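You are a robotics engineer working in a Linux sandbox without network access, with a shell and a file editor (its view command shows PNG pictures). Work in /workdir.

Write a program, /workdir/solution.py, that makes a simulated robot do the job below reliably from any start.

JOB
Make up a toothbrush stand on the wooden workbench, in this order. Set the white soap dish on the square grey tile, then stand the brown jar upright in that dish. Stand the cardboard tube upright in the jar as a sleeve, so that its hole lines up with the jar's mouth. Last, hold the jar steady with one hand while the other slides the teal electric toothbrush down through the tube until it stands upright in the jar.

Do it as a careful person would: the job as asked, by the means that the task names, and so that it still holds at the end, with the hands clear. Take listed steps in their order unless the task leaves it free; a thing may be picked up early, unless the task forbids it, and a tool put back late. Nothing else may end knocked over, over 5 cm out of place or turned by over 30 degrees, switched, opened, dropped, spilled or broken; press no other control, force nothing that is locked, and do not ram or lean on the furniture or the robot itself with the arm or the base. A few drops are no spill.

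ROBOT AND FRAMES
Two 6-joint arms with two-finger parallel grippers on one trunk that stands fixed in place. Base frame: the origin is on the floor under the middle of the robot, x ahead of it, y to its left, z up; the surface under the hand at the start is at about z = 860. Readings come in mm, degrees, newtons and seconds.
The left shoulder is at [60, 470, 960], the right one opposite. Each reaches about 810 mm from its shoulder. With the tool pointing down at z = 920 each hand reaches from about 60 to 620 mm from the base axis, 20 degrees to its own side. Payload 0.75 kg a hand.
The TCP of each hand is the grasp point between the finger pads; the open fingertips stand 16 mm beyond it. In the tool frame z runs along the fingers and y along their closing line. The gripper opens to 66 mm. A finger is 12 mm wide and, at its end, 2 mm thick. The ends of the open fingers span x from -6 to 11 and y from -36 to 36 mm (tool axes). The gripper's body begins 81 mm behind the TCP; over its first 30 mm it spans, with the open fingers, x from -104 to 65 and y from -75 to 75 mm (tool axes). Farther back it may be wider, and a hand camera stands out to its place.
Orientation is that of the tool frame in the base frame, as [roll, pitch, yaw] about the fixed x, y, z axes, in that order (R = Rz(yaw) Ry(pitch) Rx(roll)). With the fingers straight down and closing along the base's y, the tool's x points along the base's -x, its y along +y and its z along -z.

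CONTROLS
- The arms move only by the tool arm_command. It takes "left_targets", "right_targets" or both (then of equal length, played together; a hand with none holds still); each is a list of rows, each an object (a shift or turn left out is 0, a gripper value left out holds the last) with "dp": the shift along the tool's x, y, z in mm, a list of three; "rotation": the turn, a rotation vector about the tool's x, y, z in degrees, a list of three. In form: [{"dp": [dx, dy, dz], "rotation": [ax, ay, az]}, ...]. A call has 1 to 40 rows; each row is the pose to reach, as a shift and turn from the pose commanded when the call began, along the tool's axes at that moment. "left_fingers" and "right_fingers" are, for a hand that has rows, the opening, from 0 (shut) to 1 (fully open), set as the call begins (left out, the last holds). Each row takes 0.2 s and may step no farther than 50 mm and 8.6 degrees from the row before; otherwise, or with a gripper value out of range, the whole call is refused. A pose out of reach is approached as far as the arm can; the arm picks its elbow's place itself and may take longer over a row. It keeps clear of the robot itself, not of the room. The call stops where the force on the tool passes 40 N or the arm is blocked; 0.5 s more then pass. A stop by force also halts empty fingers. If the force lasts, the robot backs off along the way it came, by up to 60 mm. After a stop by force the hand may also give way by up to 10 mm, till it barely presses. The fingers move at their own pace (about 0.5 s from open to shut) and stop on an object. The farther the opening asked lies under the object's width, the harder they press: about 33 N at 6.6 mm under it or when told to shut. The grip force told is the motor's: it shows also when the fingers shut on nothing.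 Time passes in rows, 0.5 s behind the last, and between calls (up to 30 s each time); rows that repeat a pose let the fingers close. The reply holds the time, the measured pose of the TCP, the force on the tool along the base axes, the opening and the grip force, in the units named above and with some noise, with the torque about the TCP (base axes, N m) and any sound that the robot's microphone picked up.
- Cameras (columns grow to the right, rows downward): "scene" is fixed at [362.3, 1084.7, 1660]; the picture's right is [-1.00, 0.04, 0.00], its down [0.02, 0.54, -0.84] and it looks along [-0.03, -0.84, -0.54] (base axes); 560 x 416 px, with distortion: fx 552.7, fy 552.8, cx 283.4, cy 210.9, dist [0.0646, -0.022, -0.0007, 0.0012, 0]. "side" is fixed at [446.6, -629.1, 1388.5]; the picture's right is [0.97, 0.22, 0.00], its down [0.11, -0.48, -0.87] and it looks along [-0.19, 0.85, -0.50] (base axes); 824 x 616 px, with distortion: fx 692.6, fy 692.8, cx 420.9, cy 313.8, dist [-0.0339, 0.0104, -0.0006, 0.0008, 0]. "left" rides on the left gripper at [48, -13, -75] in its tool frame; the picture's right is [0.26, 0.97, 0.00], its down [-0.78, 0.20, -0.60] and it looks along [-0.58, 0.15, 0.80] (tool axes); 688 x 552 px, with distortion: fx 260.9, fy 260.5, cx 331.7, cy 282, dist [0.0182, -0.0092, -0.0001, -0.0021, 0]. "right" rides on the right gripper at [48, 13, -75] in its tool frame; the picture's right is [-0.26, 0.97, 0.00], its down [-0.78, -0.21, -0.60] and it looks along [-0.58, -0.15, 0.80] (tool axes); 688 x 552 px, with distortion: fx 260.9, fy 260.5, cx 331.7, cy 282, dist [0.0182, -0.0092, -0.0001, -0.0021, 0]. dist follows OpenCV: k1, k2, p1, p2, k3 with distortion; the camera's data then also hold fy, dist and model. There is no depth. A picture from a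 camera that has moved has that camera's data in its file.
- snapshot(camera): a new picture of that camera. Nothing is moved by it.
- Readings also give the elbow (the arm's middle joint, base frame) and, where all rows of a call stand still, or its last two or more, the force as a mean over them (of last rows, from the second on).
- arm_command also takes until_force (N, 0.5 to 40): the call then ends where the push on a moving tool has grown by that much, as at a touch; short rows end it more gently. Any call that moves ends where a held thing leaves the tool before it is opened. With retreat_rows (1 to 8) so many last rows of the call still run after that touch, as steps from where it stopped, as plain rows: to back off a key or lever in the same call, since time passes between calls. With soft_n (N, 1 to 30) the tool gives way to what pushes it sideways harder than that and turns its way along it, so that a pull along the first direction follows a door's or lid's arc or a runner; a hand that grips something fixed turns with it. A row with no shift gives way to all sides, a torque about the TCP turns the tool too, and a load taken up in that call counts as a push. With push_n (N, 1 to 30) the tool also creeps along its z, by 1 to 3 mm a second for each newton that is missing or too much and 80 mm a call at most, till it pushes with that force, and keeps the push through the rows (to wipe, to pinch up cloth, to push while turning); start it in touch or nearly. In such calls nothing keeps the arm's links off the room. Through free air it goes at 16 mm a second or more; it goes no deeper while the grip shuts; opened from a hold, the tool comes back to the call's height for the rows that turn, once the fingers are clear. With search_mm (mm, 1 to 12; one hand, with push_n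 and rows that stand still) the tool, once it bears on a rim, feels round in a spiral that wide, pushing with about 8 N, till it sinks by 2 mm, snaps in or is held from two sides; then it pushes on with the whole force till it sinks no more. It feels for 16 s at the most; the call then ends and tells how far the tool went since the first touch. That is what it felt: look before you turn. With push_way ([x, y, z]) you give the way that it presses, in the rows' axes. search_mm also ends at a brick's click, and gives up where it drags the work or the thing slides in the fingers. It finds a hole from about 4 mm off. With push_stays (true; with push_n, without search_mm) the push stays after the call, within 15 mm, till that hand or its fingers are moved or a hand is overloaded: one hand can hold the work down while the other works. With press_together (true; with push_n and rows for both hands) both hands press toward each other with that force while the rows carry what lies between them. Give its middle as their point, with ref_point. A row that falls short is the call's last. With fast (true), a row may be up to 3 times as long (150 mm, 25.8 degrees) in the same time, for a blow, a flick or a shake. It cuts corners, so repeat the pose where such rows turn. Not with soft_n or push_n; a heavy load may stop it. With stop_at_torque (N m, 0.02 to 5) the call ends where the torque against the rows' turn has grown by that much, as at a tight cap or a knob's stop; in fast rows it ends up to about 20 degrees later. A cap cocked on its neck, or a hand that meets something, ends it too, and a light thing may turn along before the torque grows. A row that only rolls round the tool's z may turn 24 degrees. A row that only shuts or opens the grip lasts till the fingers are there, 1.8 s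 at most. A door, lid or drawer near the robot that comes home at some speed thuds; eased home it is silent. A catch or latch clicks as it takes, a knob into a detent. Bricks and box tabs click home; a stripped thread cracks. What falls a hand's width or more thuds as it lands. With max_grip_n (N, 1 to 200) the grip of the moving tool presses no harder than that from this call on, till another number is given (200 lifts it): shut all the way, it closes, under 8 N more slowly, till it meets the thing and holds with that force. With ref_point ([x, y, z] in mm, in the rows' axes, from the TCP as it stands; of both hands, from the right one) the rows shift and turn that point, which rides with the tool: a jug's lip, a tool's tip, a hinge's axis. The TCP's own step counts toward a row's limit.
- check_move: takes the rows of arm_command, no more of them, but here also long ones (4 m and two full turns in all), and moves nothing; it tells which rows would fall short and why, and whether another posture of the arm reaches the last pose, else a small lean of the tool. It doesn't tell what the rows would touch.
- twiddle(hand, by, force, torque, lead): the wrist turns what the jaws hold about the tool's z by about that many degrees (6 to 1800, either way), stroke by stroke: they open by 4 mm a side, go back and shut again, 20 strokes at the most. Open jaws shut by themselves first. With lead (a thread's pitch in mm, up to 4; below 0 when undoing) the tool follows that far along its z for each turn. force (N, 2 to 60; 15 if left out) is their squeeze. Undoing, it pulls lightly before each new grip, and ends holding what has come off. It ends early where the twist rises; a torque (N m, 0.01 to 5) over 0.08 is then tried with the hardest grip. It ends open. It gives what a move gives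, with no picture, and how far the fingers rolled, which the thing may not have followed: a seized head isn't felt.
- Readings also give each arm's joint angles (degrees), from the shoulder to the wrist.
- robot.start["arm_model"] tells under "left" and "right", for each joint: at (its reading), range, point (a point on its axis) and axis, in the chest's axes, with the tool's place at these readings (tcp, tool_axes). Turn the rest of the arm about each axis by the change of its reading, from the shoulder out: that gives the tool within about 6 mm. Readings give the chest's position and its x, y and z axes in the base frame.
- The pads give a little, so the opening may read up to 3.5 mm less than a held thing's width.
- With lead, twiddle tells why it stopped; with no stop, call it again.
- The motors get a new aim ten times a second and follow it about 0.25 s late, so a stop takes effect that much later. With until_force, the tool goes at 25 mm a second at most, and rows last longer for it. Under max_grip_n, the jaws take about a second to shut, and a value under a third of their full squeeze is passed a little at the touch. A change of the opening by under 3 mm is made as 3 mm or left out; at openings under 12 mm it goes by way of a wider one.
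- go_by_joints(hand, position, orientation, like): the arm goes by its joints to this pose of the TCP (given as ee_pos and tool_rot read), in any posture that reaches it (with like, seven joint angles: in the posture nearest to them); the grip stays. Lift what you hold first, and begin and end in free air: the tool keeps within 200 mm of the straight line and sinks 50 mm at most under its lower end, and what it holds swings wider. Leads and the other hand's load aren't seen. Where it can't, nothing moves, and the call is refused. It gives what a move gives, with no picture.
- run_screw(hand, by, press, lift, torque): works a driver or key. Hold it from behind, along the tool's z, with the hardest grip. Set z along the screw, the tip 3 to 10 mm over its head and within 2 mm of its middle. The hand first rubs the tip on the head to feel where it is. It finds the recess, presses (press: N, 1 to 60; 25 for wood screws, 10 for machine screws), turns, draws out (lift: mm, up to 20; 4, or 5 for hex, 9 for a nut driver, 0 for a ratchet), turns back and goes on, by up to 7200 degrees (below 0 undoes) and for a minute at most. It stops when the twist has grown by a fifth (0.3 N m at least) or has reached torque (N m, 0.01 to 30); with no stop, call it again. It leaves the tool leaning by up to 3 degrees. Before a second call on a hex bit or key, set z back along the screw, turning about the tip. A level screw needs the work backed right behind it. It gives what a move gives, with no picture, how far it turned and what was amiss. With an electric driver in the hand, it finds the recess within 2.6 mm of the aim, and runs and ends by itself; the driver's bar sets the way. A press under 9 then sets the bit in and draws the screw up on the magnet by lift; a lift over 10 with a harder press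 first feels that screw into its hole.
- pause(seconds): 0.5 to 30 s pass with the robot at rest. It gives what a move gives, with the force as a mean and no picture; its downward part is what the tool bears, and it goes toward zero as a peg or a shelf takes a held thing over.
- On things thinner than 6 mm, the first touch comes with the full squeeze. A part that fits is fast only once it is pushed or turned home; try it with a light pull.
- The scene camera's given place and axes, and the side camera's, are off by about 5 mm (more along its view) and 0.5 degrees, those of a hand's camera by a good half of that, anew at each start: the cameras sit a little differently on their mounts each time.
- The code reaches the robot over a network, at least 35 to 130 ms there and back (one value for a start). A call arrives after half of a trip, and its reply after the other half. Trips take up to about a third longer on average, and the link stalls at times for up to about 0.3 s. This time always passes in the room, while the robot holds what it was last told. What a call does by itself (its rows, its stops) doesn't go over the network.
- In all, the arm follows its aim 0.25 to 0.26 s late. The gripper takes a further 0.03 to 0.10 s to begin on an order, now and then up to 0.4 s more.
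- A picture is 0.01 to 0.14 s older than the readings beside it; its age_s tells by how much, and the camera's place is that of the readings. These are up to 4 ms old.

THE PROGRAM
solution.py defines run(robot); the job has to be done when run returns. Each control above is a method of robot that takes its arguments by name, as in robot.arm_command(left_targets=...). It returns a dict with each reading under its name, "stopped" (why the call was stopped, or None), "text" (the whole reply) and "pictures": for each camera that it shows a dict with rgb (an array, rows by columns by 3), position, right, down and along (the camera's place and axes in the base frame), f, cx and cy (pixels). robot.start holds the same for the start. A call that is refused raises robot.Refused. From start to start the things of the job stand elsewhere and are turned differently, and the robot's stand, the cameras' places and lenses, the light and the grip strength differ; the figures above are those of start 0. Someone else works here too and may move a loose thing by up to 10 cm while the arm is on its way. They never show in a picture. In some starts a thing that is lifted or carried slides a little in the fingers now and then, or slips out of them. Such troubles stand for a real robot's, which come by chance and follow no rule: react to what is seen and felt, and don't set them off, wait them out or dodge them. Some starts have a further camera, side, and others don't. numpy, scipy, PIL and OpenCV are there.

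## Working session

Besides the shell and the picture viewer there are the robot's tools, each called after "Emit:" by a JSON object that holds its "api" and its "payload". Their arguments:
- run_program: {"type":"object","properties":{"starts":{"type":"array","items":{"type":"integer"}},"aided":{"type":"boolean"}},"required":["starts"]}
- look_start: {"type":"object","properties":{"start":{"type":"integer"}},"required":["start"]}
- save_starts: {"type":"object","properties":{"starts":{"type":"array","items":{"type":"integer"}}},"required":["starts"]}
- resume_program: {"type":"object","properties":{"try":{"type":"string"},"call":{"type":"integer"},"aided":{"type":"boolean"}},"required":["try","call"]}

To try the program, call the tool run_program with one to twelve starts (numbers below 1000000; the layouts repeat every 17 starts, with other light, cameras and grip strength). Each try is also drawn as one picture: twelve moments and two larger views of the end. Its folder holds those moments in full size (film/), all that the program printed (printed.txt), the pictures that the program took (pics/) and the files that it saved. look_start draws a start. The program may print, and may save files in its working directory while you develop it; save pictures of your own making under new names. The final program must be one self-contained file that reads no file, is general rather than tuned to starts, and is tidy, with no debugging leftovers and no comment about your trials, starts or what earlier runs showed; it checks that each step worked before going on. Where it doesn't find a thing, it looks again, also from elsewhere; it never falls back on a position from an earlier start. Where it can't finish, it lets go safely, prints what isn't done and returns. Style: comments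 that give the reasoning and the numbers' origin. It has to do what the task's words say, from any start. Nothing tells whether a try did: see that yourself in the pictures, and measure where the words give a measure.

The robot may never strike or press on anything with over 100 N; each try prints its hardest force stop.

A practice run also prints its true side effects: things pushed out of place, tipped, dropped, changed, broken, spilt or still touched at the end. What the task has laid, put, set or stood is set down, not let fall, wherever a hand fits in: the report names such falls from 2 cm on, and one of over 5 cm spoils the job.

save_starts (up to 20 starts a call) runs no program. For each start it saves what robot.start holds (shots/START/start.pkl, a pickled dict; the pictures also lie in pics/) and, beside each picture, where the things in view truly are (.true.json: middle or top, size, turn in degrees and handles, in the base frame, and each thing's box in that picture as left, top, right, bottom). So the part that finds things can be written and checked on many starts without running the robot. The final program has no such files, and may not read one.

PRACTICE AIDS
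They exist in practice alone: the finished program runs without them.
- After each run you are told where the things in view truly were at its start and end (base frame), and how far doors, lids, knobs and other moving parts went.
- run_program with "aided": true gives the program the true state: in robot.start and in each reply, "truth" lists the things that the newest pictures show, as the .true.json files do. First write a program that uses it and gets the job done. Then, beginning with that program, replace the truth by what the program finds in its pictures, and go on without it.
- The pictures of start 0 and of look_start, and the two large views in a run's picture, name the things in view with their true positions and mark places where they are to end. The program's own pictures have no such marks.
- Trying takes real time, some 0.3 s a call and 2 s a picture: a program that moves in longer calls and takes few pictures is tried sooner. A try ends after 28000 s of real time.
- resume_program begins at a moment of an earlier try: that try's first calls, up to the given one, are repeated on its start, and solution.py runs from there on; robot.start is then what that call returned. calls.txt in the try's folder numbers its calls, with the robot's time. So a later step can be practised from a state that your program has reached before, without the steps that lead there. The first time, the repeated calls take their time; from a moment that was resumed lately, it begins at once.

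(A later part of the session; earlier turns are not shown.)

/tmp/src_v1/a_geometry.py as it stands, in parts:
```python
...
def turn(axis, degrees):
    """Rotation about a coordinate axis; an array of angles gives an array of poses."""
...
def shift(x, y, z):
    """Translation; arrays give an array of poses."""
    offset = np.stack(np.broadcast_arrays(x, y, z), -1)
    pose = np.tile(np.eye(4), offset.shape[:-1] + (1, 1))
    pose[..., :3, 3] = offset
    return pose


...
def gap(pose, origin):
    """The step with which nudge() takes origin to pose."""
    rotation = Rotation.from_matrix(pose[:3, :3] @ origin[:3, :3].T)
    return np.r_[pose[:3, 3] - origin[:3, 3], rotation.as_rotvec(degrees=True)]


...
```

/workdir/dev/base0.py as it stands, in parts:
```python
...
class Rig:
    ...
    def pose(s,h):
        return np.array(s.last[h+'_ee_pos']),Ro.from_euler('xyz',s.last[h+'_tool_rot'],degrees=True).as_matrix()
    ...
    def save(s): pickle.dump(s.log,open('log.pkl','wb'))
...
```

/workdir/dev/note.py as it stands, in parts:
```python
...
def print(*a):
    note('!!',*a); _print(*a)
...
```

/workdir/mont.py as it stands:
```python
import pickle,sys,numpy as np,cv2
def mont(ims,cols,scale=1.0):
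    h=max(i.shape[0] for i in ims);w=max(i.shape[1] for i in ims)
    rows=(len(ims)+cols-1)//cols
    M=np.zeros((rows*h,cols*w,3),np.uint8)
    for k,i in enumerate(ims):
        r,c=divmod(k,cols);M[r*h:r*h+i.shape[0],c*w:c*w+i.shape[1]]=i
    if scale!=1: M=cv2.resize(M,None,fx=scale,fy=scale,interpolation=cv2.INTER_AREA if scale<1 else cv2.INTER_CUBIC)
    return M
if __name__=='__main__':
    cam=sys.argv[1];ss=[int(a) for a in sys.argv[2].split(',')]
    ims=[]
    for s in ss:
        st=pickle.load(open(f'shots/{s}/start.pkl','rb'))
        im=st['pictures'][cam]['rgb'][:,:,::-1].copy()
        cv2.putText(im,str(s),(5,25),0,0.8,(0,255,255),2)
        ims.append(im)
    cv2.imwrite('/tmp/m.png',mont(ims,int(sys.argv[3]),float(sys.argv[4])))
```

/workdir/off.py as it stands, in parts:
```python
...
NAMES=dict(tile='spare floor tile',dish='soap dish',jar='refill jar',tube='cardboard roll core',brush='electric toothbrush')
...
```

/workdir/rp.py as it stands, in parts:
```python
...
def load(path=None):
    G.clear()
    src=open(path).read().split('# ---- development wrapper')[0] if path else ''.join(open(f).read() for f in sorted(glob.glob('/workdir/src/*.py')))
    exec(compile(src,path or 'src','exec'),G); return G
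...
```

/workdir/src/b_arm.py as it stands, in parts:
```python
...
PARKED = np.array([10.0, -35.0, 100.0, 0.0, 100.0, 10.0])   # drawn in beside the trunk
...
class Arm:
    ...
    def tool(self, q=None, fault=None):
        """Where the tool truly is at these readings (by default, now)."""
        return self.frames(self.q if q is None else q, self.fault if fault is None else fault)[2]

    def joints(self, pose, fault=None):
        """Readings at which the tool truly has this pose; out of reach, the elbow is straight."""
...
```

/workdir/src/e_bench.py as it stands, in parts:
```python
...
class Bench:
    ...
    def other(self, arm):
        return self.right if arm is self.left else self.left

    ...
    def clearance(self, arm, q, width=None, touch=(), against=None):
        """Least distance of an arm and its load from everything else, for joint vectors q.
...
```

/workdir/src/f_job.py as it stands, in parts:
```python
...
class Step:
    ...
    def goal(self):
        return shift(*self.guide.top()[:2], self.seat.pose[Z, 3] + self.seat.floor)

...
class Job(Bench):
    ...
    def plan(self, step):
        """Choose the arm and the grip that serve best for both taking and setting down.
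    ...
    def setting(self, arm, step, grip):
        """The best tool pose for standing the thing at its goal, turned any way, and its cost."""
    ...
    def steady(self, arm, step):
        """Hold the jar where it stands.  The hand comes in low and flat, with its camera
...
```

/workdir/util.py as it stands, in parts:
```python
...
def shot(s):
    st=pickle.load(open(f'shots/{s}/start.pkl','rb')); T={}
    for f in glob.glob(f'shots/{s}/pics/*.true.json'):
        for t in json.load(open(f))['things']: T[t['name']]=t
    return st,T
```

```bash
cd /workdir && cat > t18.py <<'E'
# planner on all layouts, from the true places
from off import *
import util, off
off._T=lambda t:''
for s in range(int(sys.argv[1]),17,2):
    st,T=util.shot(s)
    class R: start=st
    j=Job(R)
    for a in j.arms: a.q=PARKED.copy()
    for th in j.things:
        t=T[NAMES[th.name]]; th.pose=shift(*t['centre'][:2],860)@turn(Z,t['yaw'])
    j.tube.pose=shift(*T[NAMES['tube']]['centre'][:2],880.6)@shift(-45,0,0)@turn(Y,90)
    out=[]; t0=time.time(); off.note=lambda *a,**k:out.append(f"{a[1]} {a[2]} {a[3][0]} {a[4]}" if a[0]=='plan' else f"hold {a[1]} {a[2]} e{a[4]}")
    for step in j.steps:
        try:
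            arm,g,q=j.plan(step)
            if step.thing is j.brush:
                arm.load,arm.grip,arm.width=j.brush,inv(g),23; arm.q=q[1]; j.brush.pose=arm.tool()@arm.grip
                o=j.other(arm); j.grasp=lambda a,th,g,*x:setattr(a,'q',a.joints(th.pose@g)); j.steady(o,step)
                p,c=j.setting(arm,step,g); out.append(f"{c:.1f} turn {gap(p,arm.tool())[5]:.0f} room {j.clearance(arm,arm.joints(p),23,j.things):.0f} head {[int(np.degrees(np.arctan2(*a.tool()[1::-1,2]))) for a in j.arms]}")
            step.thing.pose=arm.tool(q[2])@inv(g)
        except Setback as e: out.append(str(e)); step.thing.pose=step.goal()
    print(s,j.tile.pose[:2,3],' | '.join(out),round(time.time()-t0))
E
(python t18.py 0 > /tmp/o0 & python t18.py 1 > /tmp/o1; wait); cat /tmp/o0 /tmp/o1
```

```text
0 [432. 163.] dish 0.8 l 33 | jar 0.2 l 48 | tube 1.1 l 54 | brush 0.2 l 70 | hold 0.5 63 e0.0 | 2.4 turn -0 room 14 head [-10, 90] 0
2 [301. 162.] dish 0.7 r 21 | jar 0.4 l 48 | tube 1.0 l 54 | brush 0.1 l 70 | hold 0.2 63 e0.2 | 1.9 turn -10 room 14 head [-20, 100] 1
4 [355. 124.] dish 0.6 r 21 | jar 0.4 r 48 | tube 0.7 l 54 | brush 0.2 l 70 | hold 0.2 63 e0.0 | 2.0 turn -10 room 14 head [-19, 89] 0
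6 [402. 173.] dish 0.7 l 14 | jar 0.7 l 54 | tube 1.0 l 54 | brush 0.3 l 61 | hold 0.1 63 e0.0 | 3.0 turn -10 room 15 head [-10, 90] 0
8 [417. 111.] dish 0.8 r 21 | jar 0.3 r 48 | tube 0.9 l 54 | brush 0.2 l 70 | hold 0.2 63 e0.0 | 2.2 turn 0 room 14 head [-19, 90] 0
10 [436.  53.] dish 0.7 r 21 | jar 0.2 l 48 | tube 0.8 l 54 | brush 0.3 l 70 | hold 0.1 63 e0.0 | 2.1 turn -0 room 15 head [-19, 89] 0
12 [486.  56.] dish 0.6 r 21 | jar 0.4 r 48 | tube 0.7 l 54 | brush 0.3 l 70 | hold 0.1 63 e0.0 | 2.2 turn 0 room 14 head [-19, 89] 0
14 [418.  79.] dish 0.5 r 14 | jar 0.3 r 48 | tube 0.9 l 54 | brush 0.2 l 70 | hold 0.2 63 e0.0 | 2.2 turn 0 room 14 head [-19, 90] 0
16 [404. 104.] dish 0.4 l 14 | jar 0.4 l 48 | tube 0.8 l 54 | brush 1.1 l 70 | hold 0.1 63 e0.0 | 2.2 turn 0 room 15 head [-19, 89] 0
1 [359.  98.] dish 0.6 r 14 | jar 0.3 r 48 | tube 0.7 l 54 | brush 0.2 l 70 | hold 0.2 63 e0.2 | 1.9 turn 0 room 14 head [-20, 100] 0
3 [316. 115.] dish 0.5 r 21 | jar 0.3 r 48 | tube 1.4 l 54 | brush 0.2 l 61 | hold 0.3 63 e0.2 | 2.1 turn -10 room 15 head [-19, 100] 0
5 [402. 142.] dish 0.6 l 21 | jar 0.3 l 48 | tube 2.5 l 45 | brush 0.2 l 70 | hold 0.1 63 e0.0 | 2.2 turn -0 room 14 head [-19, 90] 0
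7 [420.  42.] dish 0.9 r 21 | jar 0.3 r 48 | tube 0.8 l 54 | brush 0.2 l 70 | hold 0.4 63 e0.0 | 2.1 turn -10 room 14 head [-20, 90] 1
9 [316. 109.] dish 0.5 r 21 | jar 0.3 r 48 | tube 0.8 l 54 | brush 0.2 l 70 | hold 0.4 63 e0.0 | 2.0 turn -10 room 15 head [-20, 90] 0
11 [421. 150.] dish 0.8 l 21 | jar 0.6 r 48 | tube 2.0 l 45 | brush 0.2 l 70 | hold 0.2 63 e0.0 | 2.3 turn -0 room 15 head [-19, 90] 0
13 [383.  27.] dish 0.5 r 14 | jar 0.3 r 48 | tube 0.8 l 54 | brush 0.2 l 70 | hold 0.4 63 e0.0 | 2.0 turn -10 room 15 head [-20, 90] 0
15 [395. 117.] dish 0.5 l 21 | jar 0.4 r 48 | tube 1.7 l 54 | brush 0.2 l 70 | hold 0.2 63 e0.2 | 2.0 turn 0 room 15 head [-20, 99] 0
```

Emit:
{"api": "run_program", "payload": {"starts": [22,35,36,37], "aided": true}}

```text
start 22: the program ran to its end; ended at 383 s after 239 calls; force stops 0; side effects: none; picture: runs/010_start22/film.png
truly, at the start (base frame, mm): soap dish middle [303.0, -107.0, 871.0], turned -33.0 degrees; spare floor tile middle [402.0, 142.0, 864.0], turned 169.0 degrees; refill jar middle [443.0, -53.0, 897.0], turned 17.0 degrees; cardboard roll core middle [375.0, 270.0, 880.0], turned 90.0 degrees; electric toothbrush middle [470.0, 290.0, 971.0], turned -40.0 degrees; soap blank middle [537.0, -75.0, 869.0], turned -126.0 degrees; soap end middle [571.0, 150.0, 865.0], turned -114.0 degrees; soap end middle [580.0, 90.0, 865.0], turned -64.0 degrees; scaled tap aerator middle [580.0, 300.0, 867.0], turned -90.0 degrees; soap blank middle [562.0, -185.0, 869.0], turned -103.0 degrees; soap end middle [582.0, 30.0, 865.0], turned -69.0 degrees; tap aerator middle [589.0, 340.0, 867.0], turned -90.0 degrees; soap blank middle [547.0, -270.0, 869.0], turned -62.0 degrees; tap aerator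 middle [579.0, 380.0, 867.0], turned -90.0 degrees
truly, at the end (base frame, mm): soap dish middle [403.0, 141.0, 879.0], turned 10.0 degrees; spare floor tile middle [402.0, 142.0, 864.0], turned 169.0 degrees; refill jar middle [403.0, 140.0, 909.0], turned 41.0 degrees; cardboard roll core middle [403.0, 139.0, 921.0], turned -25.0 degrees; electric toothbrush middle [405.0, 136.0, 987.0], turned -70.0 degrees; jaw of peg one middle [294.0, -535.0, 865.0], turned to -0.0 degrees (shut 0.0, open 16.0); spring clothes peg middle [301.0, -541.0, 865.0], turned -103.0 degrees; jaw of peg four middle [334.0, -536.0, 865.0], turned to -0.0 degrees (shut 0.0, open 16.0); spring clothes peg middle [341.0, -541.0, 865.0], turned -99.0 degrees; jaw of peg two middle [294.0, -636.0, 865.0], turned to -0.0 degrees (shut 0.0, open 16.0); spring clothes peg middle [301.0, -641.0, 865.0], turned -98.0 degrees; jaw of peg five middle [334.0, -636.0, 865.0], turned to -0.0 degrees (shut 0.0, open 16.0); spring clothes peg middle [341.0, -641.0, 865.0], turned -98.0 degrees; travel soap case lid middle [525.0, -380.0, 891.0], turned to -0.0 degrees (shut 0.0, open 100.0); travel soap case middle [527.0, -380.0, 874.0], turned -90.0 degrees; scaled shower rose middle [557.0, 480.0, 871.0], turned -90.0 degrees
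truly, parts that move: jaw of peg one turns from 0 (shut) to 16 (open) degrees: -0 at the start, -0 to -0 on the way, -0 at the end; jaw of peg four turns from 0 (shut) to 16 (open) degrees: -0 at the start, -0 to -0 on the way, -0 at the end; jaw of peg two turns from 0 (shut) to 16 (open) degrees: -0 at the start, -0 to -0 on the way, -0 at the end; jaw of peg five turns from 0 (shut) to 16 (open) degrees: -0 at the start, -0 to -0 on the way, -0 at the end; travel soap case lid turns from 0 (shut) to 100 (open) degrees: -0 at the start, -0 to -0 on the way, -0 at the end; soap press lever turns from 0 (shut) to 62 (open) degrees: -0 at the start, -0 to -0 on the way, -0 at the end; soap press die slides from 0 (shut) to 28 (open) mm: 0 at the start, 0 to 0 on the way, 0 at the end; soap press tray slides from 0 (shut) to 85 (open) mm: 0 at the start, 0 to 0 on the way, 0 at the end
The toothbrush stand is made up.

start 35: the program ran to its end; ended at 375 s after 236 calls; force stops 0; side effects: none; picture: runs/010_start35/film.png
truly, at the start (base frame, mm): soap dish middle [295.0, -144.0, 871.0], turned 93.0 degrees; spare floor tile middle [359.0, 98.0, 864.0], turned 112.0 degrees; refill jar middle [438.0, -160.0, 897.0], turned 115.0 degrees; cardboard roll core middle [375.0, 270.0, 880.0], turned 90.0 degrees; electric toothbrush middle [463.0, 334.0, 971.0], turned -165.0 degrees; soap blank middle [537.0, -75.0, 869.0], turned -126.0 degrees; soap blank middle [562.0, -185.0, 869.0], turned -103.0 degrees; soap blank middle [547.0, -270.0, 869.0], turned -62.0 degrees; travel soap case lid middle [525.0, -380.0, 891.0], turned to -0.0 degrees (shut 0.0, open 100.0); travel soap case middle [527.0, -380.0, 874.0], turned -90.0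 degrees; soap end middle [571.0, 150.0, 865.0], turned -114.0 degrees; soap end middle [580.0, 90.0, 865.0], turned -64.0 degrees; soap end middle [582.0, 30.0, 865.0], turned -69.0 degrees; bobbin middle [592.0, -370.0, 866.0], turned -90.0 degrees; scaled tap aerator middle [580.0, 300.0, 867.0], turned -90.0 degrees; thimbles drawer middle [478.0, -185.0, 710.0], slid to 0.0 (shut 0.0, open 296.0)
truly, at the end (base frame, mm): soap dish middle [359.0, 98.0, 879.0], turned 90.0 degrees; spare floor tile middle [359.0, 98.0, 864.0], turned 112.0 degrees; refill jar middle [360.0, 99.0, 909.0], turned 150.0 degrees; cardboard roll core middle [359.0, 99.0, 921.0], turned -107.0 degrees; electric toothbrush middle [361.0, 97.0, 987.0], turned 157.0 degrees; jaw of peg one middle [294.0, -535.0, 865.0], turned to -0.0 degrees (shut 0.0, open 16.0); spring clothes peg middle [301.0, -541.0, 865.0], turned -103.0 degrees; jaw of peg four middle [334.0, -536.0, 865.0], turned to -0.0 degrees (shut 0.0, open 16.0); spring clothes peg middle [341.0, -541.0, 865.0], turned -99.0 degrees; jaw of peg two middle [294.0, -636.0, 865.0], turned to -0.0 degrees (shut 0.0, open 16.0); spring clothes peg middle [301.0, -641.0, 865.0], turned -98.0 degrees; jaw of peg five middle [334.0, -636.0, 865.0], turned to -0.0 degrees (shut 0.0, open 16.0); spring clothes peg middle [341.0, -641.0, 865.0], turned -98.0 degrees; travel soap case lid middle [525.0, -380.0, 891.0], turned to -0.0 degrees (shut 0.0, open 100.0); travel soap case middle [527.0, -380.0, 874.0], turned -90.0 degrees; scaled shower rose middle [557.0, 480.0, 871.0], turned -90.0 degrees
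truly, parts that move: travel soap case lid turns from 0 (shut) to 100 (open) degrees: -0 at the start, -0 to -0 on the way, -0 at the end; thimbles drawer slides from 0 (shut) to 296 (open) mm: 0 at the start, 0 to 0 on the way, 0 at the end; jaw of peg one turns from 0 (shut) to 16 (open) degrees: -0 at the start, -0 to -0 on the way, -0 at the end; jaw of peg four turns from 0 (shut) to 16 (open) degrees: -0 at the start, -0 to -0 on the way, -0 at the end; jaw of peg two turns from 0 (shut) to 16 (open) degrees: -0 at the start, -0 to -0 on the way, -0 at the end; jaw of peg five turns from 0 (shut) to 16 (open) degrees: -0 at the start, -0 to -0 on the way, -0 at the end; soap press lever turns from 0 (shut) to 62 (open) degrees: -0 at the start, -0 to -0 on the way, -0 at the end; soap press die slides from 0 (shut) to 28 (open) mm: 0 at the start, 0 to 0 on the way, 0 at the end
The toothbrush stand is made up.

start 36: the program ran to its end; ended at 308 s after 165 calls; force stops 10, the hardest at 40 N; side effects: none; picture: runs/010_start36/film.png
truly, at the start (base frame, mm): soap dish middle [270.0, -57.0, 871.0], turned 98.0 degrees; spare floor tile middle [301.0, 162.0, 864.0], turned 180.0 degrees; refill jar middle [434.0, -23.0, 897.0], turned -70.0 degrees; cardboard roll core middle [375.0, 320.0, 880.0], turned 90.0 degrees; electric toothbrush middle [497.0, 443.0, 971.0], turned -75.0 degrees; soap blank middle [537.0, -25.0, 869.0], turned -126.0 degrees; soap blank middle [562.0, -135.0, 869.0], turned -103.0 degrees; soap blank middle [547.0, -220.0, 869.0], turned -62.0 degrees; soap end middle [571.0, 200.0, 865.0], turned -114.0 degrees; soap end middle [580.0, 140.0, 865.0], turned -64.0 degrees; travel soap case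 lid middle [525.0, -330.0, 891.0], turned to -0.0 degrees (shut 0.0, open 100.0); soap end middle [582.0, 80.0, 865.0], turned -69.0 degrees; travel soap case middle [527.0, -330.0, 874.0], turned -90.0 degrees; scaled tap aerator middle [580.0, 350.0, 867.0], turned -90.0 degrees
truly, at the end (base frame, mm): soap dish middle [275.0, -54.0, 871.0], turned 98.0 degrees; spare floor tile middle [301.0, 162.0, 864.0], turned 180.0 degrees; refill jar middle [434.0, -23.0, 897.0], turned -70.0 degrees; cardboard roll core middle [375.0, 320.0, 880.0], turned 90.0 degrees; electric toothbrush middle [497.0, 443.0, 971.0], turned -75.0 degrees; soap end middle [571.0, 200.0, 865.0], turned -114.0 degrees; scaled tap aerator middle [580.0, 350.0, 867.0], turned -90.0 degrees; soap end middle [580.0, 140.0, 865.0], turned -64.0 degrees; tap aerator middle [589.0, 390.0, 867.0], turned -90.0 degrees; tap aerator middle [579.0, 430.0, 867.0], turned -90.0 degrees; soap end middle [582.0, 80.0, 865.0], turned -69.0 degrees; soap blank middle [537.0, -25.0, 869.0], turned -126.0 degrees; scaled shower rose middle [557.0, 530.0, 871.0], turned -90.0 degrees; soap blank middle [562.0, -135.0, 869.0], turned -103.0 degrees; soap blank middle [547.0, -220.0, 869.0], turned -62.0 degrees; ultrasonic bath timer middle [707.0, 390.0, 932.0], turned to 0.0 degrees (shut 0.0, open 240.0)
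truly, parts that move: travel soap case lid turns from 0 (shut) to 100 (open) degrees: -0 at the start, -0 to -0 on the way, -0 at the end; jaw of peg one turns from 0 (shut) to 16 (open) degrees: -0 at the start, -0 to -0 on the way, -0 at the end; jaw of peg four turns from 0 (shut) to 16 (open) degrees: -0 at the start, -0 to -0 on the way, -0 at the end; jaw of peg two turns from 0 (shut) to 16 (open) degrees: -0 at the start, -0 to -0 on the way, -0 at the end; jaw of peg five turns from 0 (shut) to 16 (open) degrees: -0 at the start, -0 to -0 on the way, -0 at the end; jaw of peg three turns from 0 (shut) to 16 (open) degrees: -0 at the start, -0 to -0 on the way, -0 at the end; soap press lever turns from 0 (shut) to 62 (open) degrees: -0 at the start, -0 to -0 on the way, -0 at the end; soap press die slides from 0 (shut) to 28 (open) mm: 0 at the start, 0 to 0 on the way, 0 at the end
Setback: the right arm was stopped: stopped in row 3 (right hand): the force on the tool passed its limit at 40 N (the readings are from after the stop); the commanded pose is now the measured one
Setback: the right arm was stopped: stopped in row 4 (right hand): the force on the tool passed its limit at 40 N (the readings are from after the stop); the commanded pose is now the measured one
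Setback: the right arm was stopped: stopped in row 4 (right hand): the force on the tool passed its limit at 40 N (the readings are from after the stop); the commanded pose is now the measured one
Setback: the right arm was stopped: stopped in row 4 (right hand): the force on the tool passed its limit at 40 N (the readings are from after the stop); the commanded pose is now the measured one
Setback: the right arm was stopped: stopped in row 3 (right hand): the force on the tool passed its limit at 40 N (the readings are from after the stop); the commanded pose is now the measured one
Setback: the right arm was stopped: stopped in row 4 (right hand): the force on the tool passed its limit at 40 N (the readings are from after the stop); the commanded pose is now the measured one
Setback: the right arm was stopped: stopped in row 3 (right hand): the force on the tool passed its limit at 40 N (the readings are from after the stop); the commanded pose is now the measured one
Setback: the right arm was stopped: stopped in row 4 (right hand): the force on the tool passed its limit at 40 N (the readings are from after the stop); the commanded pose is now the measured one
Setback: the right arm was stopped: stopped in row 4 (right hand): the force on the tool passed its limit at 40 N (the readings are from after the stop); the commanded pose is now the measured one
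Setback: the right arm was stopped: stopped in row 4 (right hand): the force on the tool passed its limit at 40 N (the readings are from after the stop); the commanded pose is now the measured one
Not in place: jar, tube, brush

start 37: the program ran to its end; ended at 421 s after 250 calls; force stops 0; side effects: none; picture: runs/010_start37/film.png
truly, at the start (base frame, mm): soap dish middle [320.0, -92.0, 871.0], turned -88.0 degrees; spare floor tile middle [316.0, 115.0, 864.0], turned -61.0 degrees; refill jar middle [434.0, -81.0, 897.0], turned 151.0 degrees; cardboard roll core middle [375.0, 270.0, 880.0], turned 90.0 degrees; electric toothbrush middle [486.0, 255.0, 971.0], turned -114.0 degrees; soap blank middle [537.0, -75.0, 869.0], turned -126.0 degrees; soap blank middle [562.0, -185.0, 869.0], turned -103.0 degrees; soap end middle [571.0, 150.0, 865.0], turned -114.0 degrees; soap end middle [580.0, 90.0, 865.0], turned -64.0 degrees; soap blank middle [547.0, -270.0, 869.0], turned -62.0 degrees; scaled tap aerator middle [580.0, 300.0, 867.0], turned -90.0 degrees; soap end middle [582.0, 30.0, 865.0], turned -69.0 degrees; tap aerator middle [589.0, 340.0, 867.0], turned -90.0 degrees; tap aerator middle [579.0, 380.0, 867.0], turned -90.0 degrees; travel soap case lid middle [525.0, -380.0, 891.0], turned to -0.0 degrees (shut 0.0, open 100.0)
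truly, at the end (base frame, mm): soap dish middle [317.0, 116.0, 879.0], turned -80.0 degrees; spare floor tile middle [316.0, 115.0, 864.0], turned -61.0 degrees; refill jar middle [318.0, 113.0, 909.0], turned -173.0 degrees; cardboard roll core middle [318.0, 114.0, 921.0], turned -115.0 degrees; electric toothbrush middle [319.0, 112.0, 987.0], turned -156.0 degrees; jaw of peg one middle [294.0, -535.0, 865.0], turned to -0.0 degrees (shut 0.0, open 16.0); spring clothes peg middle [301.0, -541.0, 865.0], turned -103.0 degrees; jaw of peg four middle [334.0, -536.0, 865.0], turned to -0.0 degrees (shut 0.0, open 16.0); spring clothes peg middle [341.0, -541.0, 865.0], turned -99.0 degrees; jaw of peg two middle [294.0, -636.0, 865.0], turned to -0.0 degrees (shut 0.0, open 16.0); spring clothes peg middle [301.0, -641.0, 865.0], turned -98.0 degrees; jaw of peg five middle [334.0, -636.0, 865.0], turned to -0.0 degrees (shut 0.0, open 16.0); spring clothes peg middle [341.0, -641.0, 865.0], turned -98.0 degrees; travel soap case lid middle [525.0, -380.0, 891.0], turned to -0.0 degrees (shut 0.0, open 100.0); travel soap case middle [527.0, -380.0, 874.0], turned -90.0 degrees; scaled shower rose middle [557.0, 480.0, 871.0], turned -90.0 degrees
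truly, parts that move: travel soap case lid turns from 0 (shut) to 100 (open) degrees: -0 at the start, -0 to -0 on the way, -0 at the end; jaw of peg one turns from 0 (shut) to 16 (open) degrees: -0 at the start, -0 to -0 on the way, -0 at the end; jaw of peg four turns from 0 (shut) to 16 (open) degrees: -0 at the start, -0 to -0 on the way, -0 at the end; jaw of peg two turns from 0 (shut) to 16 (open) degrees: -0 at the start, -0 to -0 on the way, -0 at the end; jaw of peg five turns from 0 (shut) to 16 (open) degrees: -0 at the start, -0 to -0 on the way, -0 at the end; soap press lever turns from 0 (shut) to 62 (open) degrees: -0 at the start, -0 to -0 on the way, -0 at the end; soap press die slides from 0 (shut) to 28 (open) mm: 0 at the start, 0 to 0 on the way, 0 at the end; soap press tray slides from 0 (shut) to 85 (open) mm: 0 at the start, 0 to 0 on the way, 0 at the end
The toothbrush stand is made up.
```

```bash
cd /workdir; ls runs | tail -4
```

```text
010_start22
010_start35
010_start36
010_start37
```

```bash
cd /workdir && cut -c1-150 runs/010_start36/notes.txt | head -20; python - <<'E'
import pickle
L=pickle.load(open('/workdir/runs/010_start36/log.pkl','rb'))
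for i in range(28,50):
    n,k,r=L[i]
    if n!='snapshot': print(i,n,[len(v) for kk,v in k.items() if 'targets' in kk],r['right_ee_pos'],r['right_contact_force'],r['right_moment'],r['right_joint angles'],r['right_gripper_width'],bool(r['stopped']))
E
ls runs/010_start36/pics | grep png | sed -n 17,32p | tr '\n' ' '
```

```text
#29 search tile [91.6 34.3 23.8] 0.92 [296.5 160.1 864. ] 0 ('T', [301, 162, 864, 0])
#29 search dish [92.  32.7 25.6] 0.92 [265.  -58.6 870.5] 0 ('T', [270, -57, 871, 0])
#29 search jar [84.2 43.1 33.4] 0.84 [428.9 -25.3 897.5] 0 ('T', [434, -23, 897, 0])
#29 search brush [91.3 23.5 22.4] 0.91 [493.  440.3 971. ] 0 ('T', [497, 443, 971, 0])
#29 search tube [68.5 68.5 39.2] 0.68 [371.2 318.5 880.6] 90 ('T', [375, 320, 880, 90])
#29 plan dish 0.7 right 21 [[72, 13, 111, -12, 34, -18], [70, 52, 41, 5, 64, -61]]
#29 watch 2.0 [  22.1    9.8   87.3   20.2   93.4 -115.7]
#36 review dish 0.84 0.84 298 [-0.2  0.1]
#42 review dish 0.86 0.84 50 [0.3 0.2]
#43 at dish [ 0.5 -0.5  0.2] [264.9 -58.5 870.6] ('T', [270, -57, 871, 0])
#49 load dish 3.1 0.85 [ 0.1 -0.3 -2.8 -0.   0.4 -0.4] [264.4 -59.5 883.8] ('T', [270, -58, 884, 1])
#54 !! Setback: the right arm was stopped: stopped in row 3 (right hand): the force on the tool passed its limit at 40 N (the readings are from after 
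#57 !! Setback: the right arm was stopped: stopped in row 4 (right hand): the force on the tool passed its limit at 40 N (the readings are from after 
#63 !! Setback: the right arm was stopped: stopped in row 4 (right hand): the force on the tool passed its limit at 40 N (the readings are from after 
#75 search dish [74.8 38.9 32.6] 0.75 [267.6 -56.4 870.5] 0 ('T', [273, -55, 871, 0])
#75 plan dish 0.7 right 21 [[71, 14, 110, -12, 34, -18], [70, 52, 42, 5, 64, -61]]
#75 watch 2.0 [  22.1    9.9   87.3   20.1   93.3 -115.7]
#81 review dish 0.82 0.84 294 [-0.  -0.2]
#84 review dish 0.86 0.86 49 [0.5 0.4]
#86 at dish [ 0.8  0.  -0. ] [267.6 -56.6 870.6] ('T', [273, -55, 871, 0])
28 arm_command [15] [259.9, -436.1, 1175.9] [9.2, 3.0, 10.4] [0.12, -0.3, 0.01] [9.5, -34.7, 0.0, 99.5, 0.1, 99.7, 9.2] 65.9 False
29 arm_command [24] [259.5, -436.5, 1175.8] [9.4, 4.2, 9.5] [0.11, -0.32, -0.05] [9.4, -34.8, 0.0, 99.6, 0.1, 99.8, 9.2] 65.9 False
30 arm_command [18] [207.8, -70.1, 953.4] [1.3, 2.1, 6.9] [-0.3, 0.15, -0.13] [73.3, 3.1, 0.0, 110.3, -11.0, 45.1, -18.5] 65.9 False
31 arm_command [5] [207.4, -69.8, 951.3] [1.5, 3.6, 6.3] [-0.32, 0.01, -0.04] [73.4, 3.3, 0.0, 110.6, -10.9, 44.5, -18.9] 32.0 False
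36 arm_command [7] [214.8, -57.0, 912.7] [0.8, 3.1, 7.1] [-0.29, 0.13, -0.03] [72.5, 9.0, 0.0, 111.2, -11.2, 37.9, -18.4] 32.0 False
37 arm_command [4] [216.8, -56.9, 911.8] [-3.3, -9.8, -0.5] [0.07, 0.04, 0.02] [72.3, 9.1, 0.0, 111.2, -11.3, 37.7, -19.0] 32.0 False
38 arm_command [4] [218.2, -58.2, 913.4] [2.0, 5.0, -7.0] [-0.03, 0.07, -0.05] [72.2, 8.9, 0.0, 111.2, -11.6, 38.0, -18.4] 32.0 False
39 arm_command [4] [218.6, -57.2, 914.2] [-2.5, -8.2, 2.6] [-0.33, 0.14, -0.08] [72.1, 8.8, 0.0, 111.3, -11.4, 37.6, -18.3] 32.0 False
40 arm_command [4] [218.7, -58.2, 911.5] [-3.9, -13.4, -1.1] [0.3, -0.03, 0.01] [72.1, 9.2, 0.0, 111.2, -11.5, 37.8, -18.3] 32.0 False
42 arm_command [12] [224.2, -50.2, 887.7] [-5.0, -13.9, 2.3] [-0.32, 0.12, -0.11] [71.6, 13.2, 0.0, 110.6, -12.0, 34.8, -18.0] 32.0 False
43 arm_command [5] [224.6, -49.0, 887.8] [-4.3, -10.8, 1.4] [-0.19, 0.14, -0.11] [71.5, 13.3, 0.0, 110.5, -11.6, 34.4, -18.3] 3.1 False
44 arm_command [8] [223.5, -50.3, 904.1] [-0.5, 0.2, -10.8] [0.3, -0.06, 0.08] [71.5, 11.6, 0.0, 109.1, -10.3, 38.1, -19.5] 3.1 False
49 arm_command [16] [260.4, 150.5, 915.3] [-10.4, -34.0, -5.1] [0.26, -0.13, -0.06] [72.1, 51.6, 0.0, 38.6, -0.1, 66.3, -48.1] 3.1 False
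041_right.png 042_left.png 043_scene.png 044_side.png 051_right.png 056_right.png 057_left.png 058_scene.png 059_side.png 088_left.png 089_right.png 090_scene.png 091_side.png 095_right.png 096_left.png 097_scene.png 
```

View /workdir/runs/010_start36/film.png

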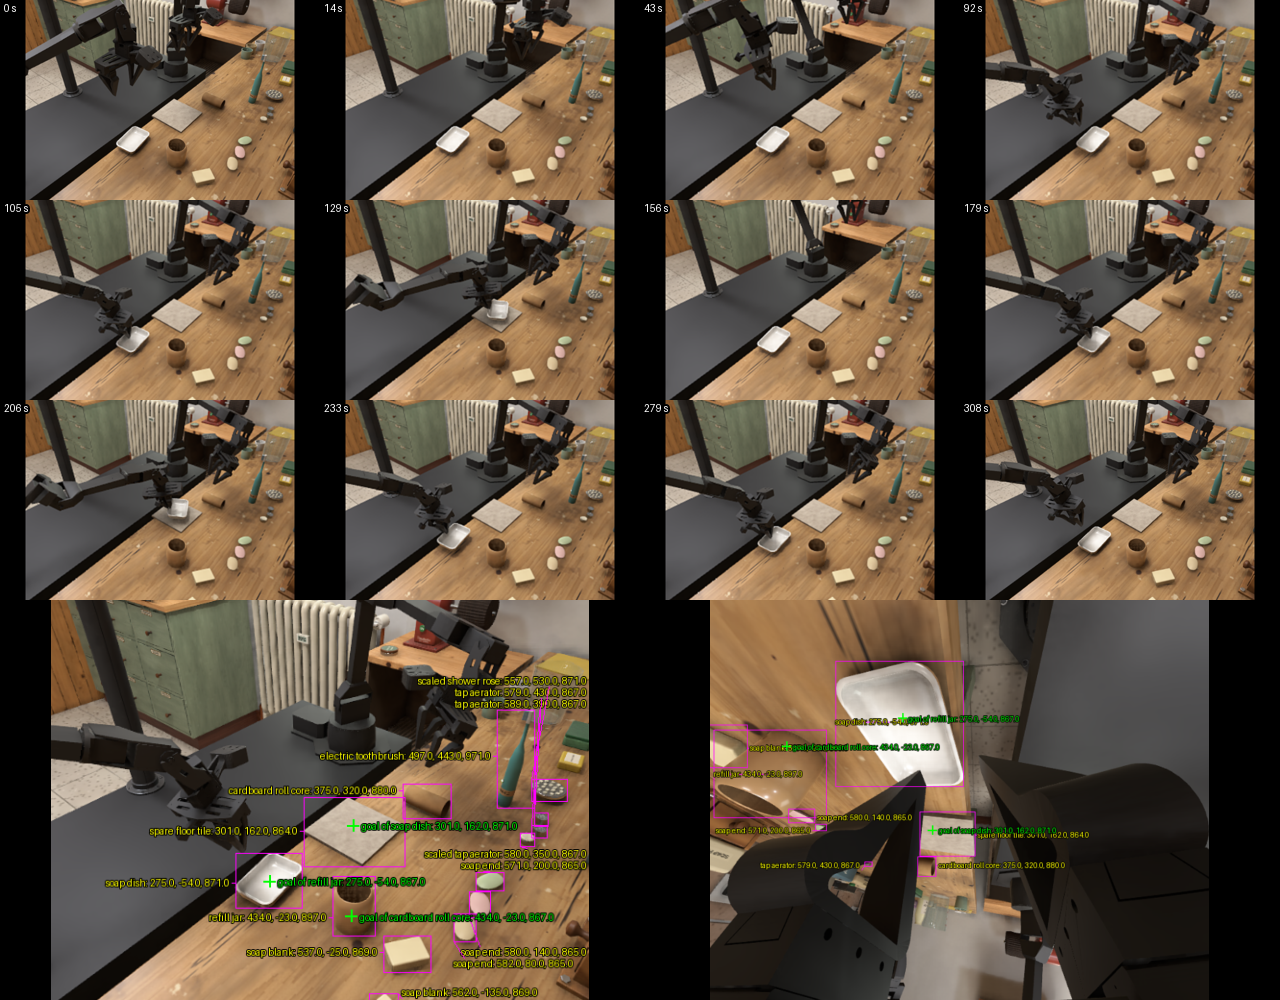

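```bash
cd /workdir && cat > t24.py <<'E'
import pickle,glob,numpy as np
D=[]
for d in sorted(glob.glob('runs/0*')):
    try: L=pickle.load(open(d+'/log.pkl','rb'))
    except Exception: continue
    for n,k,r in L:
        for h in('left','right'):
            if n=='arm_command' and h+'_targets' in k and 'refused' not in r:
                q=r[h+'_joint angles']; D.append((q[3],np.linalg.norm(r[h+'_contact_force']),bool(r['stopped']),int(d.split('start')[1]),h=='left',q[1]))
    del L
D=np.array(D); np.save('/tmp/D.npy',D)
for a,b in zip((0,30,35,40,45,50,55,60,70,85,110),(30,35,40,45,50,55,60,70,85,110,180)):
    s=D[(D[:,0]>=a)&(D[:,0]<b)]
    if len(s): print(a,len(s),np.percentile(s[:,1],[50,90,100]).round(),int(s[:,2].sum()),'F*sin',(np.percentile(s[:,1]*np.sin(np.radians(s[:,0]-11.2)/2),[90,100])).round(1))
print(D[D[:,2]>0][:,[0,1,5]].round().tolist())
E
python t24.py; grep -h "steady" runs/010*/notes.txt
```

```text
0 1 [35. 35. 35.] 0 F*sin [4.7 4.7]
30 2 [31. 32. 32.] 0 F*sin [6.1 6.1]
35 32 [14. 36. 38.] 7 F*sin [8.5 9.4]
40 25 [14. 32. 34.] 3 F*sin [8.2 9.8]
45 42 [19. 31. 35.] 0 F*sin [10.1 11.7]
50 28 [25. 28. 30.] 0 F*sin [10.1 10.6]
55 75 [24. 27. 33.] 0 F*sin [10.5 12.2]
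60 130 [21. 25. 28.] 0 F*sin [10.9 12.7]
70 126 [19. 23. 25.] 0 F*sin [11.8 12.9]
85 429 [13. 18. 34.] 0 F*sin [12.1 22.1]
110 285 [ 9. 14. 18.] 0 F*sin [11.4 13.8]
[[39.0, 29.0, 52.0], [40.0, 12.0, 52.0], [38.0, 5.0, 52.0], [40.0, 2.0, 52.0], [38.0, 10.0, 52.0], [38.0, 30.0, 53.0], [40.0, 35.0, 52.0], [40.0, 1.0, 52.0], [40.0, 10.0, 52.0], [40.0, 15.0, 52.0]]
#196 steady 0.2 63 [ 48.8  55.3  48.9  66.4  49.8 -86.4] 0.0
#191 steady 0.2 63 [  48.8   47.    65.5   69.1   55.3 -100.7] 0.2
#204 steady 0.2 63 [  55.1   39.3   80.1   81.    39.8 -104.1] 0.2
```

```bash
cd /workdir && for s in 22 35 37; do echo == $s; grep -v "search\|watch\|plan" runs/010_start$s/notes.txt | sed -n '/at tube/,$p' | sed "s/('T', /T/" | cut -c1-130; done
```

```text
== 22
#131 at tube [-0.1  0.6 -0.1] [375.4 269.4 880.5] T[375, 270, 880, 90])
#137 load tube 39.8 0.79 [-0.3 -0.4  0.9  0.  -0.3 -0.4] [375.2 269.4 900.4] T[375, 270, 900, 90])
#148 load tube 39.8 0.94 [-0.1 -0.2  0.2 -0.2  0.3  0. ] [ 403.3  140.4 1001. ] T[403, 141, 1001, 180])
#148 review jar 0.72 0.74 199 [-0.1  0.1]
#148 miss [-1.   0.7] 0.6 [403.8 139.7 909.6] T[403, 140, 909, 0])
#153 down tube 57.0 [-0.6  0.4 -0.5] 39.8
#157 load tube 39.8 0.84 [ 0.1 -0.1 -0.1 -0.  -0.4 -0. ] [402.9 140.2 977.4] T[402, 141, 977, 180])
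#158 down tube 35.5 [0.1 0.4 0.9] 39.8
#159 down tube 8.8 [ 0.9  1.5 -0.1] 39.8
#160 down tube 1.8 [-0.1 -0.5  0.4] 39.8
#167 stands tube 0.87 [-0.9 -1.1 -0.1 -0.4  0.6  0. ] [403.4 138.9 921. ] T[403, 140, 921, 180])
#179 review brush 0.89 0.91 555 [-0.1 -0.3]
#183 review brush 0.84 0.86 128 [0.  0.1]
#184 at brush [-0.4  0.1 -0.4] [470.1 289.2 970.8] T[470, 290, 971, 0])
#190 load brush 23.0 0.86 [ 0.6  0.3 -0.2  0.1 -0.1 -0. ] [470.1 290.1 988.4] T[470, 291, 989, 0])
#196 load brush 23.0 0.7 [-0.2  0.8 -0.6  0.4  0.2 -0. ] [ 403.9  139.7 1086. ] T[403, 140, 1087, 0])
#196 review tube 0.79 0.79 149 [ 0.1 -0.3]
#196 miss [-0.9  1.6] 0.7 [403.9 139.2 921.1] T[403, 140, 921, 180])
#196 steady 0.2 63 [ 48.8  55.3  48.9  66.4  49.8 -86.4] 0.0
#201 review jar 0.58 0.63 129 [-0.  1.]
#207 review jar 0.7 0.73 29 [-0.3  0. ]
#209 at jar [-0.3  0.4 -2.6] [403.7 139.7 909.7] T[403, 140, 909, 0])
#215 load brush 23.0 0.66 [-0.2  0.2  1.4  0.2 -0.   0. ] [ 403.6  139.2 1087.8] T[403, 140, 1088, 1])
#215 review tube 0.81 0.75 60 [ 0.1 -0.7]
#215 miss [-0.8  0.8] 0.2 [404.  138.5 921.1] T[403, 140, 921, 180])
#217 down brush 76.0 [ 0.6  0.6 -0.1] 23.0
#221 load brush 23.0 0.65 [-1.1  0.4  1.7 -0.   0.4 -0. ] [ 404.3  139.5 1064.8] T[404, 140, 1063, 1])
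#222 down brush 45.0 [-0.7 -0.1 -0.3] 23.0
#223 down brush 6.0 [-0.3 -0.2 -0.5] 23.0
#224 down brush -1.0 [-0.3 -0.9  3. ] 23.0
#234 stands jar 0.71 [ 0.6 -0.3  1.  -0.4 -1.2 -0. ] [403.5 139.6 910.7] T[403, 140, 909, 0])
#234 stands tube 0.81 [-1.5  0.5 -0.   0.3  0.9  0. ] [403.2 138.7 921.1] T[403, 139, 921, 180])
#234 stands brush 0.79 [ 0.8 -4.  -0.2 -0.3  0.1  0. ] [405.  135.1 987. ] T[405, 136, 987, 0])
#240 !! The toothbrush stand is made up.
== 35
#129 at tube [-0.4  0.4 -1.9] [375.4 270.2 880.5] T[375, 270, 880, 90])
#135 load tube 39.8 0.81 [ 0.7  1.4  1.8 -0.  -0.7  1.6] [373.  268.7 898.1] T[373, 269, 898, 91])
#145 load tube 39.8 0.89 [-0.9  0.1 -0.2 -0.2 -0.3  0. ] [ 358.9  100.1 1001. ] T[358, 100, 1001, 179])
#145 review jar 0.83 0.83 205 [-0.2 -0.2]
#145 miss [0.4 1.3] 0.5 [358.8  98.8 909.7] T[359, 99, 909, 0])
#147 down tube 57.0 [0.2 0.6 0.5] 39.8
#151 load tube 39.8 0.79 [ 0.4 -0.6  0.3 -0.4 -0.1 -0. ] [359.3  99.1 978.9] T[359, 99, 979, 180])
#152 down tube 35.5 [-1.3  0.6 -0.9] 39.8
#153 down tube 7.3 [-0.  -0.7  0.4] 39.8
#154 down tube 0.3 [-0.4 -0.7  0.4] 39.8
#161 stands tube 0.86 [ 0.5  0.2 -0.1  0.2 -0.1  0. ] [359.2  98.9 921.1] T[359, 99, 921, 180])
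#173 review brush 0.85 0.84 519 [-0.2 -0.3]
#176 review brush 0.85 0.85 125 [0.1 0.1]
#177 at brush [-0.1  0.9 -0.5] [462.8 333.9 970.9] T[463, 334, 971, 0])
#183 load brush 22.9 0.86 [-1.2  1.3  0.3  0.9  0.6 -0. ] [462.  335.  986.8] T[462, 335, 987, 1])
#191 load brush 22.9 0.73 [ 0.5 -0.1  0.1 -0.1 -0.2 -0. ] [ 359.2   98.8 1087.6] T[359, 99, 1088, 0])
#191 review tube 0.74 0.77 151 [-0.1 -0.4]
#191 miss [ 0.8 -0.2] 0.4 [359.1  98.5 921.1] T[359, 99, 921, 180])
#191 steady 0.2 63 [  48.8   47.    65.5   69.1   55.3 -100.7] 0.2
#196 review jar 0.79 0.81 194 [-0.3 -0.6]
#202 review jar 0.76 0.71 33 [-0.1 -0.5]
#204 at jar [0.7 0.4 2.1] [358.5  98.4 909.7] T[359, 99, 909, 0])
#210 load brush 22.9 0.7 [-0.5 -1.   0.8 -0.4  0.1  0. ] [ 358.7   98.9 1087.7] T[359, 99, 1087, 1])
#210 review tube 0.65 0.82 75 [0.9 0.7]
#210 miss [-1.2 -1.6] 0.7 [360.   99.2 921.2] T[360, 100, 921, 180])
#214 down brush 76.0 [0.5 0.5 0.4] 22.9
#218 load brush 22.9 0.7 [-0.2  0.7  0.2  0.2  0.1 -0. ] [ 360.6  100.  1063.8] T[361, 100, 1063, 0])
#219 down brush 45.0 [-0.  -1.9  0.5] 22.9
#220 down brush 6.0 [ 0.5 -0.6 -0.6] 22.9
#221 down brush -1.0 [ 0.4 -1.2  1.4] 22.9
#231 stands jar 0.73 [0.7 1.1 0.1 0.2 0.3 0. ] [359.4  99.3 909.9] T[360, 99, 909, 0])
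#231 stands tube 0.82 [-1.2 -0.8  0.1  0.1  0.5  0. ] [359.3  98.3 921.3] T[359, 99, 921, 180])
#231 stands brush 0.86 [ 0.7 -2.3  0.1  0.2  0.1 -0. ] [360.9  96.6 987.4] T[361, 97, 987, 0])
#237 !! The toothbrush stand is made up.
== 37
#136 at tube [-0.7 -0.1 -0.8] [372.1 270.7 880.5] T[375, 270, 880, 90])
#142 load tube 39.5 0.82 [-0.3  0.8  0.7  0.  -0.6  0.4] [371.9 268.3 899. ] T[375, 268, 899, 90])
#149 load tube 39.5 0.89 [ 0.3 -6.4 -0.6 -4.8 -0.4 -0.1] [ 314.1  110.8 1001.8] T[317, 110, 1002, 175])
#149 review jar 0.67 0.64 191 [0.3 0.2]
#149 miss [ 0.2 -6.8] 4.8 [314.5 114.  909.7] T[317, 113, 909, 0])
#154 load tube 39.5 0.88 [ 0.1  0.1  0.  -0.2  0.1 -0. ] [ 314.1  114.6 1002. ] T[317, 114, 1002, 180])
#154 review jar 0.69 0.68 198 [0.2 0.1]
#154 miss [-0.4  0.7] 0.2 [314.5 114.  909.7] T[317, 113, 909, 0])
#157 down tube 57.0 [-0.1  0.6 -0.6] 39.5
#161 load tube 39.5 0.86 [ 0.1 -0.3  0.  -0.1  0.   0. ] [314.7 114.4 977.7] T[317, 114, 977, 180])
#162 down tube 35.5 [-0.3  0.  -0. ] 39.5
#163 down tube 7.7 [-1.1  0.   1.3] 39.5
#164 down tube 0.7 [-0.3  0.3  0.3] 39.5
#171 stands tube 0.84 [-0.1  0.7 -0.   0.3  0.1  0. ] [314.5 114.4 921.1] T[317, 114, 921, 180])
#183 review brush 0.83 0.86 464 [-0.4 -0.2]
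#188 review brush 0.86 0.87 126 [ 0.1 -0.1]
#189 at brush [-0.5 -0.9 -0.8] [482.3 255.6 970.9] T[486, 255, 971, 0])
#195 load brush 23.2 0.87 [-0.1  1.7 -0.1  0.7  0.  -0. ] [482.4 255.3 986.4] T[486, 255, 987, 0])
#204 load brush 23.2 0.69 [-0.4  0.4 -0.1  0.3  0.2  0. ] [ 314.2  113.6 1086.5] T[318, 113, 1088, 0])
#204 review tube 0.83 0.82 158 [-0.1  0.1]
#204 miss [-0.8 -0.5] 0.2 [314.6 114.2 921.2] T[317, 114, 921, 180])
#204 steady 0.2 63 [  55.1   39.3   80.1   81.    39.8 -104.1] 0.2
#209 review jar 0.8 0.77 173 [-0.1 -0.1]
#215 review jar 0.54 0.68 33 [ 0.1 -0.6]
#217 at jar [-0.2 -0.2 -0.9] [314.5 114.  909.7] T[317, 113, 909, 0])
#226 load brush 23.2 0.7 [-0.4 -1.4  0.3 -0.5  0.2  0. ] [ 315.1  113.7 1087.6] T[318, 114, 1088, 1])
#226 review tube 0.66 0.74 69 [ 0.4 -0.4]
#226 miss [-0.5 -1.5] 0.8 [315.  113.9 921.2] T[318, 114, 921, 180])
#228 down brush 76.0 [-0.7 -1.2  0.8] 23.2
#232 load brush 23.2 0.69 [ 0.1  0.4  1.5  0.1 -0.  -0. ] [ 314.2  112.9 1065.5] T[317, 113, 1065, 0])
#233 down brush 45.0 [ 0.3 -0.8  0.2] 23.2
#234 down brush 6.0 [-0.5 -2.   0.8] 23.2
#235 down brush -1.0 [ 0.4 -1.   1.5] 23.2
#245 stands jar 0.78 [ 0.4  0.9  0.1  0.8 -0.3  0. ] [314.7 114.3 909.8] T[318, 113, 909, 0])
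#245 stands tube 0.83 [-1.3  0.8  0.1  0.3  0.6 -0. ] [314.1 114.5 921.3] T[318, 114, 921, 180])
#245 stands brush 0.82 [ 0.  -2.3 -0.2 -0.2  0.3  0. ] [315.5 112.  987. ] T[319, 112, 987, 0])
#251 !! The toothbrush stand is made up.
```

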